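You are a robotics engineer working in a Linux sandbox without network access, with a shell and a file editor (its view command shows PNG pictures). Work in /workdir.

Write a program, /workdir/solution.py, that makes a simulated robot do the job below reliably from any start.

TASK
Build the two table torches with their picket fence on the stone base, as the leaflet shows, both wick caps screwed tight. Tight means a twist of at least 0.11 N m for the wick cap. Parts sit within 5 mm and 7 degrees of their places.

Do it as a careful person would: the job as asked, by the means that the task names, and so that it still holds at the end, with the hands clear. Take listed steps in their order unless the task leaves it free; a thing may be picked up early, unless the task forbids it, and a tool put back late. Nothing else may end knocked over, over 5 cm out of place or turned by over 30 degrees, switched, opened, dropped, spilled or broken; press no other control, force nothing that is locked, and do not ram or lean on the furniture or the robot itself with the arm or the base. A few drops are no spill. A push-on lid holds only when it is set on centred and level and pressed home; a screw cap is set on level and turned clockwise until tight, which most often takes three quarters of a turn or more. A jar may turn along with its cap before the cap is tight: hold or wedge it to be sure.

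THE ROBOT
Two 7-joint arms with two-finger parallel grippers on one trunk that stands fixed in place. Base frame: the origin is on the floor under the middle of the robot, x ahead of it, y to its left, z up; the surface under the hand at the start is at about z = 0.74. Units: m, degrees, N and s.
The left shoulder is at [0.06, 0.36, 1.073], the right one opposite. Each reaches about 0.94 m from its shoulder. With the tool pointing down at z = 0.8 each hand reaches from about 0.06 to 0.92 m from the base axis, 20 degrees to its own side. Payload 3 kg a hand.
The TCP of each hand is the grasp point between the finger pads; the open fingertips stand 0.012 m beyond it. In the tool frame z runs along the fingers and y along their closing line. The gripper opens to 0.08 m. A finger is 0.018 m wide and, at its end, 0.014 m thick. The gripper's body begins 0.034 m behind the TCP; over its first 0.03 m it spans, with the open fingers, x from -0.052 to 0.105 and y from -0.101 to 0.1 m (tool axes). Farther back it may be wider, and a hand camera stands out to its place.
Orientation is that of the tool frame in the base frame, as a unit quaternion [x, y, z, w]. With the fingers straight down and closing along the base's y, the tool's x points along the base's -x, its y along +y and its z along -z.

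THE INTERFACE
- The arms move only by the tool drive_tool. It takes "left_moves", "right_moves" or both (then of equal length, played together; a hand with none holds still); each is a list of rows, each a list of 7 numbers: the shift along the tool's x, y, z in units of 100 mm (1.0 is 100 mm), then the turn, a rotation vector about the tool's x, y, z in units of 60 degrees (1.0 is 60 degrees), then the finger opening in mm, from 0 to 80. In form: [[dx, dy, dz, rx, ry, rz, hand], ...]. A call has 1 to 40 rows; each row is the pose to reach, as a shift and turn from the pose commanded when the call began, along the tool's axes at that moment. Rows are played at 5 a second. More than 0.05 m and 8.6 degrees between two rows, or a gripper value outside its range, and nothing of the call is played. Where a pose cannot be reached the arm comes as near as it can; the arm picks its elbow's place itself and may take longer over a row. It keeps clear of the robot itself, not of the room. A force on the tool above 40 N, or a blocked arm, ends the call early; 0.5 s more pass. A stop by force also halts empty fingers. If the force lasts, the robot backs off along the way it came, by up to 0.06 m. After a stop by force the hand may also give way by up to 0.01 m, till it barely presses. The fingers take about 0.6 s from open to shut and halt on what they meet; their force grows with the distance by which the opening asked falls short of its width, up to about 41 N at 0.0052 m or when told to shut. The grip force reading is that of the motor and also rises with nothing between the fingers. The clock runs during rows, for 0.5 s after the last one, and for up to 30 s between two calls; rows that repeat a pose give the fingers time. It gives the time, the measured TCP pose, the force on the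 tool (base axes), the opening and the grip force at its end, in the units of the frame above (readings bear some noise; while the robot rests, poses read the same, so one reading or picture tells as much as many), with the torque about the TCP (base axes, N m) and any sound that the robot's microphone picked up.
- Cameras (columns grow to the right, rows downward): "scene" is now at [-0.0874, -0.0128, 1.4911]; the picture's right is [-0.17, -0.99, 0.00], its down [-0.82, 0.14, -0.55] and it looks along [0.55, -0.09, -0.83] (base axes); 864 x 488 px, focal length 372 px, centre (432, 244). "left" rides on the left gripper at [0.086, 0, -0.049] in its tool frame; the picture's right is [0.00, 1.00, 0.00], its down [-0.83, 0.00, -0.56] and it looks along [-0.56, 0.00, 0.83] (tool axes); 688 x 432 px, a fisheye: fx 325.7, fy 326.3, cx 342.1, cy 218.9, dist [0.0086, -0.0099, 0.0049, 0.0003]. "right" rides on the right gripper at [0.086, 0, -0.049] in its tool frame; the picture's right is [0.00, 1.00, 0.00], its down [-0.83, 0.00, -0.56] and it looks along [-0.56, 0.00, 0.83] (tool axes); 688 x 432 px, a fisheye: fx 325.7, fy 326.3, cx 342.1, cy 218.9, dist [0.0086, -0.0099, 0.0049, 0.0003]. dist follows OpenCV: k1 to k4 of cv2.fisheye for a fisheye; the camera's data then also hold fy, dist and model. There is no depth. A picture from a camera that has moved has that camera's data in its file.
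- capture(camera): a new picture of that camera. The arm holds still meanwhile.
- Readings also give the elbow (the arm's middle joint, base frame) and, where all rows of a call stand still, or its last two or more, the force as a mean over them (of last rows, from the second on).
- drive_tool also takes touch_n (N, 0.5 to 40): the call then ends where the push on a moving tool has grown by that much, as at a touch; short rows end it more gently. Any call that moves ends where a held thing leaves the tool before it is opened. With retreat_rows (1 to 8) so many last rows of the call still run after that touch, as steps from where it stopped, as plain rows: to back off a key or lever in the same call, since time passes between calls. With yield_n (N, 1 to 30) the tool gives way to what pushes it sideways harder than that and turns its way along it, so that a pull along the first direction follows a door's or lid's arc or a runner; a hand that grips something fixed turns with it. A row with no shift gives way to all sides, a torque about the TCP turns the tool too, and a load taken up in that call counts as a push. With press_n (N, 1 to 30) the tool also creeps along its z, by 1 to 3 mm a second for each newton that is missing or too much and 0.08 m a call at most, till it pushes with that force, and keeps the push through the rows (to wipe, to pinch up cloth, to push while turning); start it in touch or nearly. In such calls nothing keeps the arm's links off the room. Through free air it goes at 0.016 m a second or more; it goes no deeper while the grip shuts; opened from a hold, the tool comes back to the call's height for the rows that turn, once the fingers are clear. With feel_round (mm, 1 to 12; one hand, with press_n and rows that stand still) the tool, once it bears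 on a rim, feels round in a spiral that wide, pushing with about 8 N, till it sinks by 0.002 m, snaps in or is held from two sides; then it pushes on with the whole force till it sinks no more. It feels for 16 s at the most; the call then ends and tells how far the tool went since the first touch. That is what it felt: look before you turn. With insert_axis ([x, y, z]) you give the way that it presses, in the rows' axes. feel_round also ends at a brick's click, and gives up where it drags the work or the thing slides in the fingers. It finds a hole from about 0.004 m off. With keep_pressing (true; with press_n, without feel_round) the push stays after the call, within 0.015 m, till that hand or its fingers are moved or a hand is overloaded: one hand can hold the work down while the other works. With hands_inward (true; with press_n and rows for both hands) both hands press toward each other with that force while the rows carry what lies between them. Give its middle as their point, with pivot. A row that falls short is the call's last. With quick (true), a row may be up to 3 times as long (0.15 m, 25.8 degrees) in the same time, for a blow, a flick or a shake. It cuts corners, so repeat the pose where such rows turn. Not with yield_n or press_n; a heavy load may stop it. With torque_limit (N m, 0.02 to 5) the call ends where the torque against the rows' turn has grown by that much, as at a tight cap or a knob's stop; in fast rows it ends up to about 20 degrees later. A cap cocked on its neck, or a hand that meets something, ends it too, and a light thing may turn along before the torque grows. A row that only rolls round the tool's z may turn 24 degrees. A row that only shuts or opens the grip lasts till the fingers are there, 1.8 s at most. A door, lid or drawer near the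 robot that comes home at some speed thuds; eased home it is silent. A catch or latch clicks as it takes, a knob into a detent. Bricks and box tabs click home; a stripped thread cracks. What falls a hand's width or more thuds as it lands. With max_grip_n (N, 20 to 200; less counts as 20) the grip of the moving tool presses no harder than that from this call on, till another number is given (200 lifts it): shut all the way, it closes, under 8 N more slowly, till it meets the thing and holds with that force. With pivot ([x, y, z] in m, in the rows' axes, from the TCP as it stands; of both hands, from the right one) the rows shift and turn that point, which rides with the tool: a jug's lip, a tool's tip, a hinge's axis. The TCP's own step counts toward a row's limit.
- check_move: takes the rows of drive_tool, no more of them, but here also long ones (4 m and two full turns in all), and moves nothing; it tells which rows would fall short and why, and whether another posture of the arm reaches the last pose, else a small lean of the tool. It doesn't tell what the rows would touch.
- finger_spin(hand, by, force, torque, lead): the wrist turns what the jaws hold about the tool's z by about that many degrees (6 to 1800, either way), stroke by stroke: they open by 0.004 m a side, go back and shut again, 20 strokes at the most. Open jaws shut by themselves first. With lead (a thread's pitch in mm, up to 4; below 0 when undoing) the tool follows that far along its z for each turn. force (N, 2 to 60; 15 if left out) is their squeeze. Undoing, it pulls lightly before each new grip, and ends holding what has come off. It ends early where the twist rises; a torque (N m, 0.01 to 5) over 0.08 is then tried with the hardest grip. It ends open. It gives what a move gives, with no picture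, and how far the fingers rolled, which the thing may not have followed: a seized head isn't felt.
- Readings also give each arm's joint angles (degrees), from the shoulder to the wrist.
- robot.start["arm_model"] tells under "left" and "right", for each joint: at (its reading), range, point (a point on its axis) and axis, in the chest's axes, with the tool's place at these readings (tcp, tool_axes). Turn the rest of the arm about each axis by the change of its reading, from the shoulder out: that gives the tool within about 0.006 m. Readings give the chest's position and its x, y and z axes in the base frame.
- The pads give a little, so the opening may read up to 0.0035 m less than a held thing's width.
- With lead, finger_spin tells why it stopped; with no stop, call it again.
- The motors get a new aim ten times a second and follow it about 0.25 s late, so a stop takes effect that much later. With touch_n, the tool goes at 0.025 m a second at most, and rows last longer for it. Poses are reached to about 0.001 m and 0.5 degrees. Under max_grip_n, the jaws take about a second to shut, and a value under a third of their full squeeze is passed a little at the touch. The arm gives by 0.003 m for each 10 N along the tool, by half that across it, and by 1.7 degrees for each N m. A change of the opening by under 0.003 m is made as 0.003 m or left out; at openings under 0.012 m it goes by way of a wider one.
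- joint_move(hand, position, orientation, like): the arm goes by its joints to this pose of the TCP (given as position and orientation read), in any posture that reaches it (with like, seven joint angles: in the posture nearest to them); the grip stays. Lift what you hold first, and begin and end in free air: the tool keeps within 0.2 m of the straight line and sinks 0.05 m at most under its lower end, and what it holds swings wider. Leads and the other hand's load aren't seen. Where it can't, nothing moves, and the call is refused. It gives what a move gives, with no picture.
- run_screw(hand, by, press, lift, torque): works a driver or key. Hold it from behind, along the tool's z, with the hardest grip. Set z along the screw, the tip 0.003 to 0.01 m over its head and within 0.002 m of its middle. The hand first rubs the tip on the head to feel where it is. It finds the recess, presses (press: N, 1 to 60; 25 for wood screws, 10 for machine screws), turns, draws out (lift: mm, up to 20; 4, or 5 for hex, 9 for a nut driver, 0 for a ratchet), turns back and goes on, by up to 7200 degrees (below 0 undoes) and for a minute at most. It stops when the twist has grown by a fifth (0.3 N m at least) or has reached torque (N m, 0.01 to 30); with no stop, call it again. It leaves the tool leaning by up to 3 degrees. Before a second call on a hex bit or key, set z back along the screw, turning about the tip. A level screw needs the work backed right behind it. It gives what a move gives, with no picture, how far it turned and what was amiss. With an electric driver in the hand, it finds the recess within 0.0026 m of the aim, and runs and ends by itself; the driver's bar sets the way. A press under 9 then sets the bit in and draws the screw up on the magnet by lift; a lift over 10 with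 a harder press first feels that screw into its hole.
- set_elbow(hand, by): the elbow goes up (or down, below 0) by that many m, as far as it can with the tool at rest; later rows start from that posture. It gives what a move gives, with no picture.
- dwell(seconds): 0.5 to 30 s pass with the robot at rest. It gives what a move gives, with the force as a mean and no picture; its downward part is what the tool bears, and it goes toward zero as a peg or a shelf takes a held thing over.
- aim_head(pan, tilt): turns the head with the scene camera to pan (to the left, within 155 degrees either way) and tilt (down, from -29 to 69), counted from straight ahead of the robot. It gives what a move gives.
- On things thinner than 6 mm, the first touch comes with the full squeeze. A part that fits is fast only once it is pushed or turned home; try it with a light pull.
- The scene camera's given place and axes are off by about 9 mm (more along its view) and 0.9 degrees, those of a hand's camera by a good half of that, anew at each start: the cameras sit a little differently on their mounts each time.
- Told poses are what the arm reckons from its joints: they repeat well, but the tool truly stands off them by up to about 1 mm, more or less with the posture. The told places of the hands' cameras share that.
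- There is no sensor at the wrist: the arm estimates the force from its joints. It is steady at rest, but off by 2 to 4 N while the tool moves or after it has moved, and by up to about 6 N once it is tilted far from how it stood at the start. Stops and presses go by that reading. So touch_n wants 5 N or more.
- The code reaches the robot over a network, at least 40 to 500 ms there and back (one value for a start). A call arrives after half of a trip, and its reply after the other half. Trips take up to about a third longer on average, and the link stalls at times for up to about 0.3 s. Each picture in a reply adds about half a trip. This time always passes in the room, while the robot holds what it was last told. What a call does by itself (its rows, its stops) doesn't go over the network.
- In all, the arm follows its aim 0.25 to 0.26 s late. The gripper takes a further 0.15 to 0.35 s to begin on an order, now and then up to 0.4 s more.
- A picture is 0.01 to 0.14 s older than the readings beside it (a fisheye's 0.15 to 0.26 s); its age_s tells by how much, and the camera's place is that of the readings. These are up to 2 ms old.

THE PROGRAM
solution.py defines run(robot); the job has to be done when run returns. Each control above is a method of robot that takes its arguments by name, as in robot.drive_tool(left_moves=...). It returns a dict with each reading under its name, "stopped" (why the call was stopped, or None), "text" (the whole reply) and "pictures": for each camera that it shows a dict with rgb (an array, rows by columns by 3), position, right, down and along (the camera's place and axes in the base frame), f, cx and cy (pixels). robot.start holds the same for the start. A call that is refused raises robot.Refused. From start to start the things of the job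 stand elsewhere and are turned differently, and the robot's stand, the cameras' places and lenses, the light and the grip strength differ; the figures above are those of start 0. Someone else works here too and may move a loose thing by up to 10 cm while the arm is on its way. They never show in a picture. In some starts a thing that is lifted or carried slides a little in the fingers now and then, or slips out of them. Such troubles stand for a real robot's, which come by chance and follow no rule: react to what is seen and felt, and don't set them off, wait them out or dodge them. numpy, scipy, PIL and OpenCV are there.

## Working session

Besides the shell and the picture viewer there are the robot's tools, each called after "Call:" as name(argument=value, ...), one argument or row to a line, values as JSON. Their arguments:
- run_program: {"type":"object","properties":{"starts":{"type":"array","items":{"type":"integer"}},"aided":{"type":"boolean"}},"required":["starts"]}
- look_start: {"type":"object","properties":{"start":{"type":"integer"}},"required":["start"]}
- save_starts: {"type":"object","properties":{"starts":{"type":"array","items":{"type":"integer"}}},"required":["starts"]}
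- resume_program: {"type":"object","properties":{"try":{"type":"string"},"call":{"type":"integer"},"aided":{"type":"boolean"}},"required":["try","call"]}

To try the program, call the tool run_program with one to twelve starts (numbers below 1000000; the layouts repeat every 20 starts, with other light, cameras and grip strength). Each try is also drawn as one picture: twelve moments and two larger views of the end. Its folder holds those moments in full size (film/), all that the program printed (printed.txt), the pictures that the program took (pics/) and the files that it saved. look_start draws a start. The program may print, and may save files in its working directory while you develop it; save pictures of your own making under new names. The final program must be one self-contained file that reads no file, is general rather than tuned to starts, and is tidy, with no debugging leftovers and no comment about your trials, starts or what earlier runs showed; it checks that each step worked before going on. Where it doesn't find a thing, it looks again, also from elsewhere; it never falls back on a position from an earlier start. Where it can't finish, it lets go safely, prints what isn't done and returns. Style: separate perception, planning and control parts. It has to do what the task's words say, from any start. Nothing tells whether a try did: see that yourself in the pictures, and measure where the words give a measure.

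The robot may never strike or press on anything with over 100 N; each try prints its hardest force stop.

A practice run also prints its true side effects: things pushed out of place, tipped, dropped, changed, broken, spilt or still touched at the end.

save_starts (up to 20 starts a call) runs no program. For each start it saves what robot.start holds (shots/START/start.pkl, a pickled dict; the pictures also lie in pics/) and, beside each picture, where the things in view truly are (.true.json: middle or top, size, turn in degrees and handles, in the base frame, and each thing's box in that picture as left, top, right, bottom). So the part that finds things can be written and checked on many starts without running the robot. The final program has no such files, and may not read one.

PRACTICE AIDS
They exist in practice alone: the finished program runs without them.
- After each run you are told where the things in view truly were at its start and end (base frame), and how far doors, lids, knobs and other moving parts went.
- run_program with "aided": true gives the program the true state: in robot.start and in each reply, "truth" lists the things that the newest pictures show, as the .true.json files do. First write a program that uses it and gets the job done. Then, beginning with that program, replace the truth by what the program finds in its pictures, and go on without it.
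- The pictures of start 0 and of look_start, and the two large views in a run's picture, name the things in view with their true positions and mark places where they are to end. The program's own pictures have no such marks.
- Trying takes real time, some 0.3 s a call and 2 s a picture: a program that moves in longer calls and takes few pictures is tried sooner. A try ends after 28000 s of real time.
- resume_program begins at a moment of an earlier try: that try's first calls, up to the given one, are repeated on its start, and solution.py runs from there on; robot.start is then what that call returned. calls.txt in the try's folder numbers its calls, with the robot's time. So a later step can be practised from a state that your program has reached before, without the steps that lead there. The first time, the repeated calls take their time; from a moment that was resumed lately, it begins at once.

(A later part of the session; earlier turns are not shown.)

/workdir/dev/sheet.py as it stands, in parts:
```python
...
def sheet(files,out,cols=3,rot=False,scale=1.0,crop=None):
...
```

```bash
cd /workdir; ls; echo ------; cat runs/011_start10/log.txt | cut -c1-900
```

```text
dev
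pics
runs
shots
solution.py
start0
view
------
[323.9] finger_spin r p=[0.5049 0.0926 0.992 ] yaw=-62.9 z=[-0.012  0.007] F=[0.3, -2.6, -3.4] Tz=0.13 w=0.031 g=17.6
      ['fingers rolled: 80.0', 'strokes: 4', 'stopped: the arm has no room for the strokes']
   L [0.19, 0.0, 0.17] [-2.1, 2.9, 1.2]
  T [('cap', [0.501, 0.099, 0.985], -163.0, 1), ('canister', [0.501, 0.1, 0.944], 122.0, 1)]
[345.8] finger_spin r p=[0.5048 0.0975 0.9932] yaw=-33.0 z=[-0.014  0.002] F=[0.5, -1.9, -1.4] Tz=-0.04 w=0.0477 g=0.0
      ['fingers rolled: 90.0', 'strokes: 2']
   L [0.27, -0.07, 0.05] [-0.8, 2.1, 2.8]
  T [('cap', [0.501, 0.098, 0.985], 102.0, 3), ('canister', [0.501, 0.1, 0.944], 122.0, 3)]
[370.8] finger_spin r p=[0.5017 0.0995 0.9918] yaw=-33.0 z=[-0.013 -0.   ] F=[0.9, -0.6, -0.2] Tz=0.02 w=0.0477 g=0.0
      ['fingers rolled: 180.0', 'strokes: 3']
   L [0.26, -0.09, 0.28] [-3.0, 3.8, -0.1]
  T [('cap', [0.501, 0.099, 0.983], -73.0, 1), ('canister', [0.501, 0.1, 0.944], 121.0, 1)]
[392.0] finger_spin r p=[0.5013 0.1002 0.9917] yaw=73.7 z=[-0.014  0.012] F=[0.9, 0.5, -1.4] Tz=0.02 w=0.0477 g=0.1
      ['fingers rolled: 2.0', 'strokes: 2', 'stopped: the twist at the wrist rose to the torque asked for']
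   L [0.56, 0.0, -0.16] [0.4, 4.3, 2.6]
  T [('cap', [0.501, 0.099, 0.983], -78.0, 1), ('canister', [0.501, 0.1, 0.944], 121.0, 1)]
[405.2] finger_spin r p=[0.5015 0.1002 0.9915] yaw=68.1 z=[-0.012  0.011] F=[1.5, -0.4, -1.5] Tz=0.28 w=0.0477 g=0.1
      ['fingers rolled: 2.0', 'strokes: 2', 'stopped: the twist at the wrist rose to the torque asked for']
   L [0.35, -0.08, -0.15] [0.9, 2.9, 1.2]
  T [('cap', [0.501, 0.099, 0.983], -85.0, 1), ('canister', [0.501, 0.1, 0.944], 121.0, 1)]
[423.9] finger_spin r p=[0.5016 0.0998 0.9918] yaw=31.6 z=[-0.008  0.008] F=[2.4, -0.2, -1.4] Tz=-0.07 w=0.0477 g=0.0
      ['fingers rolled: 60.0', 'strokes: 2']
   L [0.44, -0.25, -0.03] [-1.1, 3.6, 1.9]
  T [('cap', [0.501, 0.099, 0.983], -85.0, 1), ('canister', [0.501, 0.1, 0.944], 121.0, 1)]
clock: 423.9
left_position: [0.5005, 0.1025, 0.9654]
left_orientation: [0.499, 0.501, -0.498, 0.502]
left_wrist_force: [-1.1, 3.6, 1.9]
left_mean force: [-1.08, 3.35, 2.05]
left_wrist_torque: [0.44, -0.25, -0.03]
left_width: 0.0407
left_gripper_force: 26.0
left_joint angles: [37.4, 18.0, -30.8, 139.0, 101.4, 94.8, -153.7]
left_elbow: [0.2169, 0.2929, 1.3509]
right_position: [0.5016, 0.0998, 0.9918]
right_orientation: [-0.272, 0.962, 0.005, -0.003]
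right_wrist_force: [2.4, -0.2, -1.4]
right_mean force: [2.43, -0.16, -1.31]
right_wrist_torque: [-0.2, 0.43, -0.07]
right_width: 0.0477
right_gripper_force: 0.0
right_joint angles: [28.8, 20.7, 19.0, 103.8, -7.2, 56.7, 19.1]
right_elbow: [0.209, -0.2471, 1.341]
chest position: [-0.0001, -0.0, 1.073]
chest axes: [[1.0, 0.0, 0.0], [0.0, 1.0, 0.0], [0.0, 0.0, 1.0]]
head pan, tilt: [1.5, 53.2]
stops so far: 1, the hardest at 40 N
fingers rolled: 60.0
strokes: 2
```

```bash
cd /workdir; cat dev/base.py; echo -----; cat dev/geo.py; echo -----; cat dev/kin.py; echo ----; cat dev/sheet.py; ls dev runs
```

```text
import numpy as np, cv2, pickle, time
from scipy.spatial.transform import Rotation as Rot, Slerp
np.set_printoptions(precision=4, suppress=True, linewidth=200)
DOWN = np.diag([-1., 1., -1.])
def Rz(d): return Rot.from_euler('z', d, degrees=True).as_matrix()
def Ry(d): return Rot.from_euler('y', d, degrees=True).as_matrix()
def Rx(d): return Rot.from_euler('x', d, degrees=True).as_matrix()
CAM_P = np.array([0.086, 0, -0.049]); CAM_A = np.array([-0.5613, 0, 0.8276])
_LOG=open('log.txt','w')
def log(*a): print(*a,file=_LOG,flush=True)
class Bot:
    def __init__(s, robot):
        s.r = robot; s.last = robot.start; s.open = {h: robot.start[h+'_width']*1000 for h in ('left','right')}
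        s.truth = robot.start.get('truth'); s.log=[]
    def pose(s, h):
        return np.array(s.last[h+'_position']), Rot.from_quat(s.last[h+'_orientation']).as_matrix()
    def note(s, r, tag=''):
        s.last = r
        if r.get('truth'): s.truth = r['truth']
        return r
    def show(s,h,tag=''):
        r=s.last; p,R=s.pose(h); z=R[:,2]
        log(f"[{r['clock']:.1f}] {tag} {h[0]} p={p} yaw={np.degrees(np.arctan2(-R[1,0],-R[0,0])):.1f} z={np.round(z[:2],3)} F={r[h+'_wrist_force']} Tz={r[h+'_wrist_torque'][2]} w={r[h+"_width"]} g={r[h+"_gripper_force"]}"+(f" j={np.round(r[h+"_joint angles"]).astype(int).tolist()} e={np.round(r[h+"_elbow"],2)}" if "J" in tag or "joint" in tag else ""))
        extra=[l for l in r['text'].split('\n') if not l.startswith(('left_','right_','chest','head','clock','pictures','left j','right j','hardest','stops so','truth'))]
        if extra: log('     ',[e.split('; the comm')[0] for e in extra])
    def trim(s,h,p,R,tol=0.0004,n=3):
        errs=[]
        for k in range(n+1):
            p0,R0=s.pose(h); e=np.array(p)-p0; a=np.degrees(Rot.from_matrix(R@R0.T).magnitude()); errs.append((np.round(e*1000,1).tolist(),round(float(a),2)))
            if (np.abs(e[:2]).max()<tol and a<0.25) or k==n: break
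            s.note(s.r.drive_tool(**{h+'_moves':[[float(x) for x in w] for w in s.rows(h,p,R)]}))
        log('   trim',errs)
    def near(s,name,xy,cam='scene'):
        s.snap(cam); return min(s.things(name),key=lambda t:np.hypot(*(np.array(t['centre'][:2])-xy[:2])))
    def tell(s,name,cam='scene'):
        s.snap(cam)
        log('   TRUTH',[(t['name'].split()[-1],t['centre'],t['yaw'],t['tilt']) for t in s.things(name)])
    def call(s,h,fn,**kw):
        s.note(getattr(s.r,fn)(**kw)); s.show(h,fn)
    def press(s,h,n,rows=5,**kw):
        s.note(s.r.drive_tool(**{h+'_moves': [[0,0,0,0,0,0,s.open[h]]]*rows}, press_n=n, **kw)); s.show(h,f'press{n}')
    def rows(s, h, p, R, opening=None, step=0.04, turn=8.0):
        p0, R0 = s.pose(h)
        d = R0.T @ (np.array(p) - p0); rv = Rot.from_matrix(R0.T @ R).as_rotvec(degrees=True)
        n = max(1, int(np.ceil(max(np.linalg.norm(d)/step, np.linalg.norm(rv)/turn))))
        if opening is not None: s.open[h] = opening
        return [[*(d*k/n*10), *(rv*k/n/60), s.open[h]] for k in range(1, n+1)]
    def move(s, h, p=None, R=None, opening=None, step=0.04, turn=8.0, hold=0, tag='', **kw):
        p0, R0 = s.pose(h)
        rows = s.rows(h, p0 if p is None else p, R0 if R is None else R, opening, step, turn)
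        rows += [rows[-1]]*hold
        r = s.note(s.r.drive_tool(**{h+'_moves': [[float(x) for x in w] for w in rows]}, **kw)); s.show(h,tag); return r
    def grip(s,h,opening,n=1,**kw):
        s.open[h]=opening
        r = s.note(s.r.drive_tool(**{h+'_moves': [[0,0,0,0,0,0,opening]]*n}, **kw)); s.show(h,'grip'); return r
    def snap(s, cam):
        r = s.r.capture(camera=cam); s.truth = r.get('truth') or s.truth; return r['pictures'][cam]
    def things(s, name):
        t = s.truth['things'] if isinstance(s.truth, dict) else s.truth
        return [x for x in t if name in x['name']]
def view(target, dist, R):
    return np.array(target) - R @ (CAM_P + CAM_A*dist)
-----
import numpy as np, json, pickle, cv2
np.set_printoptions(precision=4, suppress=True, linewidth=200)
def axes(c): return np.array([c['right'],c['down'],c['along']],float)
def rays(c,uv):
    uv=np.atleast_2d(np.array(uv,float))
    x=(uv[:,0]-c['cx'])/c['f']; y=(uv[:,1]-c['cy'])/c.get('fy',c['f'])
    if 'dist' in c:
        r=np.hypot(x,y)+1e-12; t=r.copy(); k=c['dist']
        for _ in range(5): t=r/(1+k[0]*t**2+k[1]*t**4+k[2]*t**6+k[3]*t**8)
        d=np.c_[x/r*np.sin(t),y/r*np.sin(t),np.cos(t)]
    else:
        d=np.c_[x,y,np.ones_like(x)]; d/=np.linalg.norm(d,axis=1)[:,None]
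    return d@axes(c)
def proj(c,P):
    q=(np.atleast_2d(P)-np.array(c['position']))@axes(c).T
    if 'dist' in c:
        r=np.hypot(q[:,0],q[:,1])+1e-12; t=np.arctan2(r,q[:,2]); k=c['dist']
        s=t*(1+k[0]*t**2+k[1]*t**4+k[2]*t**6+k[3]*t**8)/r
    else: s=1/q[:,2]
    return np.c_[c['cx']+c['f']*q[:,0]*s,c['cy']+c.get('fy',c['f'])*q[:,1]*s]
def onz(c,uv,z):
    d=rays(c,uv); p=np.array(c['position']); return p+d*((z-p[2])/d[:,2])[:,None]
def tri(os_,ds):
    A=sum(np.eye(3)-np.outer(d,d) for d in ds); b=sum((np.eye(3)-np.outer(d,d))@o for o,d in zip(os_,ds))
    x=np.linalg.solve(A,b); return x,[np.linalg.norm(np.cross(x-o,d)) for o,d in zip(os_,ds)]
def start(i): return pickle.load(open(f'/workdir/shots/{i}/start.pkl','rb'))
def truth(i):
    th={}
    for c in ('scene','left','right'):
        for t in json.load(open(f'/workdir/shots/{i}/pics/000_{c}.true.json'))['things']: th[(t['name'],tuple(t['centre']))]=t
    return list(th.values())
def stone(i): return np.array([t for t in truth(i) if 'stone' in t['name']][0]['centre'])*[1,1,0]
def load(p):
    c=json.load(open(p+'.json')); c['rgb']=cv2.imread(p+'.png')[:,:,::-1].copy(); return c
-----
import numpy as np
from scipy.spatial.transform import Rotation as Rot

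def turn(axis, rad):
    x, y, z = axis
    k = np.array([[0, -z, y], [z, 0, -x], [-y, x, 0]])
    return np.eye(3) + np.sin(rad) * k + (1 - np.cos(rad)) * k @ k

def cross(a, b):
    return np.array([a[1] * b[2] - a[2] * b[1], a[2] * b[0] - a[0] * b[2], a[0] * b[1] - a[1] * b[0]])

def angle_about(axis, u, v):
    return np.arctan2(axis @ cross(u, v), u @ v - (axis @ u) * (axis @ v))

def two_turns(a, b, u, v):
    """All (s, t) with turn(a, s) @ turn(b, t) @ u = v."""
    c, n = a @ b, cross(a, b)
    p = (c * (b @ u) - a @ v) / (c * c - 1)
    q = (c * (a @ v) - b @ u) / (c * c - 1)
    rest = (u @ u - p * p - q * q - 2 * p * q * c) / (n @ n)
    if rest < 0:
        return []
    mids = [p * a + q * b + sign * np.sqrt(rest) * n for sign in (1, -1)]
    return [(angle_about(a, m, v), angle_about(b, u, m)) for m in mids]

class Kin:
    def __init__(s,start,h):
        m=start['arm_model'][h]; C=np.array(start['chest axes']).T; o=np.array(start['chest position'])
        s.q0=np.array(m['at']); s.rng=np.array(m['range']); s.P=np.array(m['point'])@C.T+o; s.A=np.array(m['axis'])@C.T
        s.A/=np.linalg.norm(s.A,axis=1)[:,None]
        s.t=C@m['tcp']+o; s.R=Rot.from_matrix(C@np.array(m['tool_axes']).T).as_matrix()
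    def fk(s,q):
        R=np.eye(3); t=np.zeros(3); pts=[]; ax=[]
        for i in range(7):
            pts.append(R@s.P[i]+t); ax.append(R@s.A[i])
            Ri=turn(s.A[i],np.radians(q[i]-s.q0[i]))
            t=t+R@(s.P[i]-Ri@s.P[i]); R=R@Ri
        return R@s.t+t,R@s.R,np.array(pts),np.array(ax)
    def ik7(s,p,R,q7):
        A,P=s.A,s.P; G=R@s.R.T; d7=np.radians(q7-s.q0[6]); R7=turn(A[6],d7)
        S=R7@(G.T@(P[0]-p)+s.t-P[6])+P[6]-P[4]
        u,v=P[0]-P[3],P[4]-P[3]; ax=A[3]
        up,vp=u-ax*(ax@u),v-ax*(ax@v)
        c=(u@u+v@v-2*(ax@u)*(ax@v)-S@S)/(2*np.linalg.norm(up)*np.linalg.norm(vp))
        if abs(c)>1: return []
        out=[]
        for sg in (1,-1):
            d4=-(angle_about(ax,u,v)+sg*np.arccos(c)); R4=turn(ax,d4)
            for m6,m5 in two_turns(A[5],A[4],R4.T@u-v,S):
                Rs=G@(R4@turn(A[4],-m5)@turn(A[5],-m6)@R7).T
                for d1,d2 in two_turns(A[0],A[1],A[2],Rs@A[2]):
                    d3=angle_about(A[2],A[1],(turn(A[0],d1)@turn(A[1],d2)).T@Rs@A[1])
                    q=s.q0+np.degrees([d1,d2,d3,d4,-m5,-m6,d7])
                    mid=s.rng.mean(1); q=(q-mid+180)%360-180+mid
                    if (q>=s.rng[:,0]).all() and (q<=s.rng[:,1]).all(): out.append(q)
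        return out
    def margin(s,q): return min((q-s.rng[:,0]).min(),(s.rng[:,1]-q).min())
----
import sys,cv2,numpy as np,glob,os
def sheet(files,out,cols=3,rot=False,scale=1.0,crop=None):
    ims=[]
    for f in files:
        im=cv2.imread(f) if isinstance(f,str) else f.copy()
        if crop: im=im[crop[1]:crop[3],crop[0]:crop[2]]
        if rot: im=im[::-1,::-1].copy()
        if scale!=1: im=cv2.resize(im,None,fx=scale,fy=scale,interpolation=cv2.INTER_CUBIC if scale>1 else cv2.INTER_AREA)
        im=im.copy()
        if isinstance(f,str): cv2.putText(im,os.path.basename(f)[:-4],(5,15),0,.5,(0,255,255),1)
        ims.append(im)
    H=max(i.shape[0] for i in ims);W=max(i.shape[1] for i in ims)
    ims=[cv2.copyMakeBorder(i,0,H-i.shape[0],0,W-i.shape[1],0) for i in ims]
    while len(ims)%cols: ims.append(ims[0]*0)
    cv2.imwrite(out,np.vstack([np.hstack(ims[k:k+cols]) for k in range(0,len(ims),cols)]))
dev:
base.py
geo.py
kin.py
sheet.py

runs:
002_start18
003_start0
004_start0
005_start3
006_start3
007_start3
008_start10
009_start10
010_start10
011_start10
```

```bash
cd /workdir
python -c "
import sys; sys.path.insert(0,'dev')
from sheet import *
sheet([f'shots/{i}/pics/000_scene.png' for i in (0,1,2,5,7,18)],'view/a.png',cols=2)
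"; ls runs/004_start0/pics | grep png | tr '\n' ' '; echo; ls runs/005_start3/pics | grep png | tr '\n' ' '; echo; ls runs/006_start3/pics | grep png | tr '\n' ' '; echo; ls runs/008_start10/pics | grep png | tr '\n' ' '; echo;  ls runs/010_start10/pics | grep png | tr '\n' ' '
```

```text
000_left.png 000_right.png 000_scene.png 003_right.png 006_right.png 008_right.png 010_right.png 013_right.png 015_right.png 019_right.png 021_right.png 023_right.png 027_right.png 029_right.png 031_right.png 037_left.png 042_left.png 047_left.png 052_left.png 057_left.png 062_left.png 067_left.png 071_left.png 076_left.png 081_left.png 086_left.png 091_left.png 
000_left.png 000_right.png 000_scene.png 003_left.png 005_left.png 010_left.png 014_left.png 015_scene.png 017_left.png 020_left.png 022_left.png 024_left.png 029_left.png 032_left.png 034_left.png 039_left.png 042_left.png 043_scene.png 045_left.png 048_left.png 050_left.png 052_left.png 057_left.png 060_left.png 062_left.png 064_left.png 066_left.png 069_left.png 074_left.png 075_scene.png 077_left.png 078_scene.png 
080_left.png 082_left.png 085_right.png 087_right.png 088_scene.png 092_left.png 093_scene.png 095_left.png 097_scene.png 100_left.png 102_left.png 105_left.png 107_left.png 110_left.png 113_left.png 115_left.png 117_left.png 119_left.png 120_scene.png 124_left.png 128_left.png 130_left.png 132_left.png 134_left.png 138_left.png 140_left.png 142_left.png 144_left.png 147_left.png 148_scene.png 152_left.png 156_right.png 159_right.png 161_right.png 163_right.png 166_right.png 169_right.png 172_right.png 173_scene.png 176_right.png 178_right.png 180_right.png 182_right.png 186_right.png 188_right.png 191_right.png 192_scene.png 
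000_left.png 000_right.png 000_scene.png 002_scene.png 020_scene.png 041_scene.png 057_left.png 060_left.png 063_scene.png 084_left.png 086_scene.png 106_left.png 108_scene.png 118_scene.png 120_right.png 122_right.png 125_right.png 128_right.png 129_scene.png 131_scene.png 141_scene.png 146_right.png 148_right.png 151_right.png 154_right.png 155_scene.png 158_right.png 160_scene.png 171_right.png 
167_right.png 172_left.png 174_left.png 176_left.png 178_scene.png 179_right.png 180_left.png 182_right.png 185_right.png 186_left.png 188_right.png 189_left.png 193_right.png 194_left.png 197_right.png 198_left.png 201_right.png 202_left.png 205_right.png 206_left.png 
```

View /workdir/view/a.png

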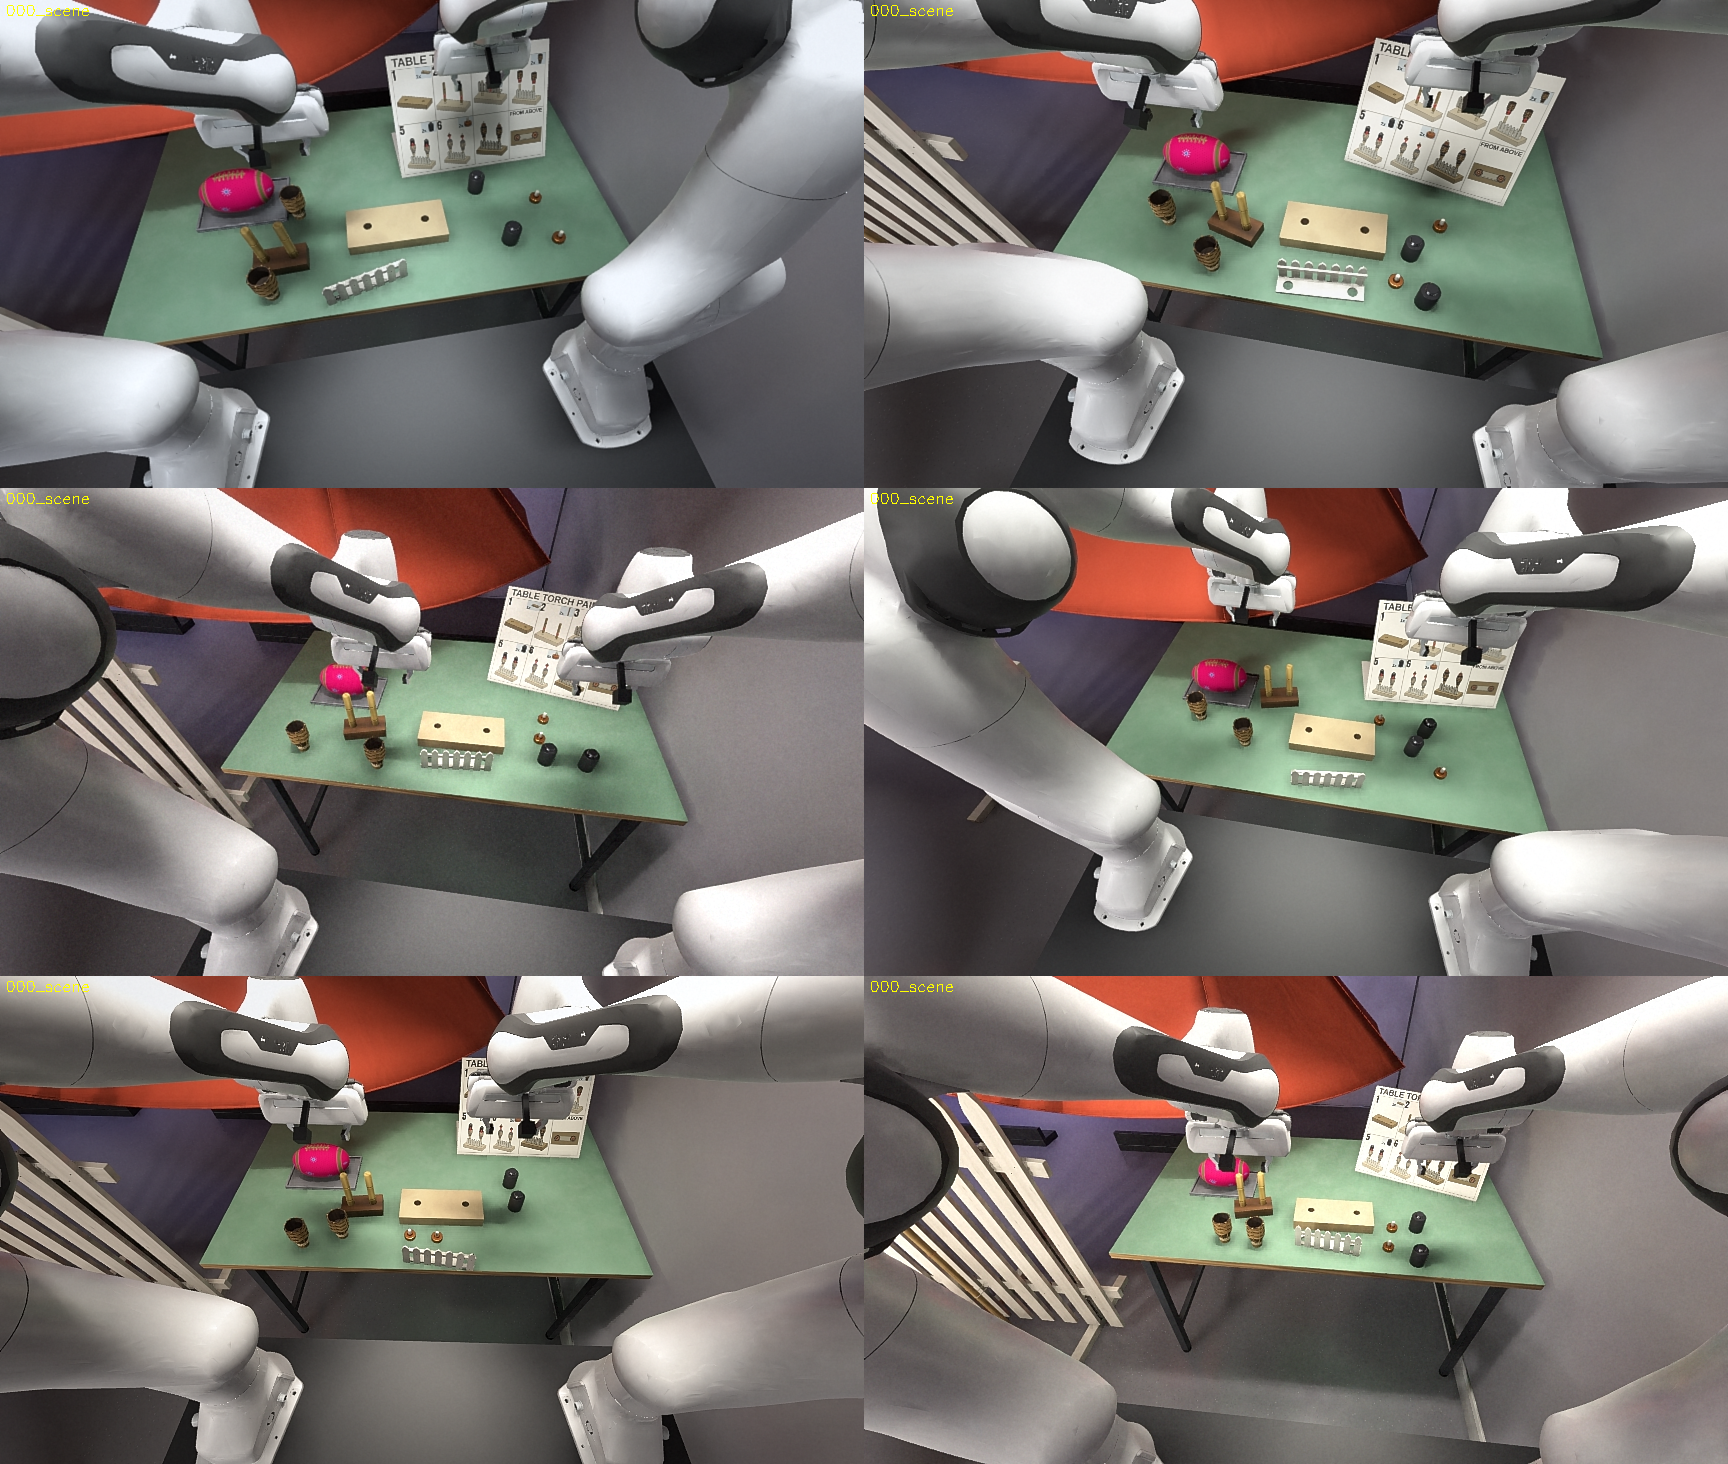

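```bash
cd /workdir; python -c "
import sys; sys.path.insert(0,'dev')
from sheet import *
P='runs/005_start3/pics/';Q='runs/006_start3/pics/'
sheet([P+'005_left.png',P+'010_left.png',P+'017_left.png',P+'022_left.png',P+'048_left.png',P+'060_left.png',Q+'102_left.png',Q+'110_left.png',Q+'115_left.png'],'view/a.png',cols=3,rot=True)
R='runs/008_start10/pics/';S='runs/010_start10/pics/'
sheet([Q+'156_right.png',Q+'159_right.png',Q+'163_right.png',R+'120_right.png',R+'125_right.png',R+'148_right.png',R+'154_right.png',R+'158_right.png',S+'176_left.png'],'view/b.png',cols=3,rot=True)
"
```

```text
(no output)
```

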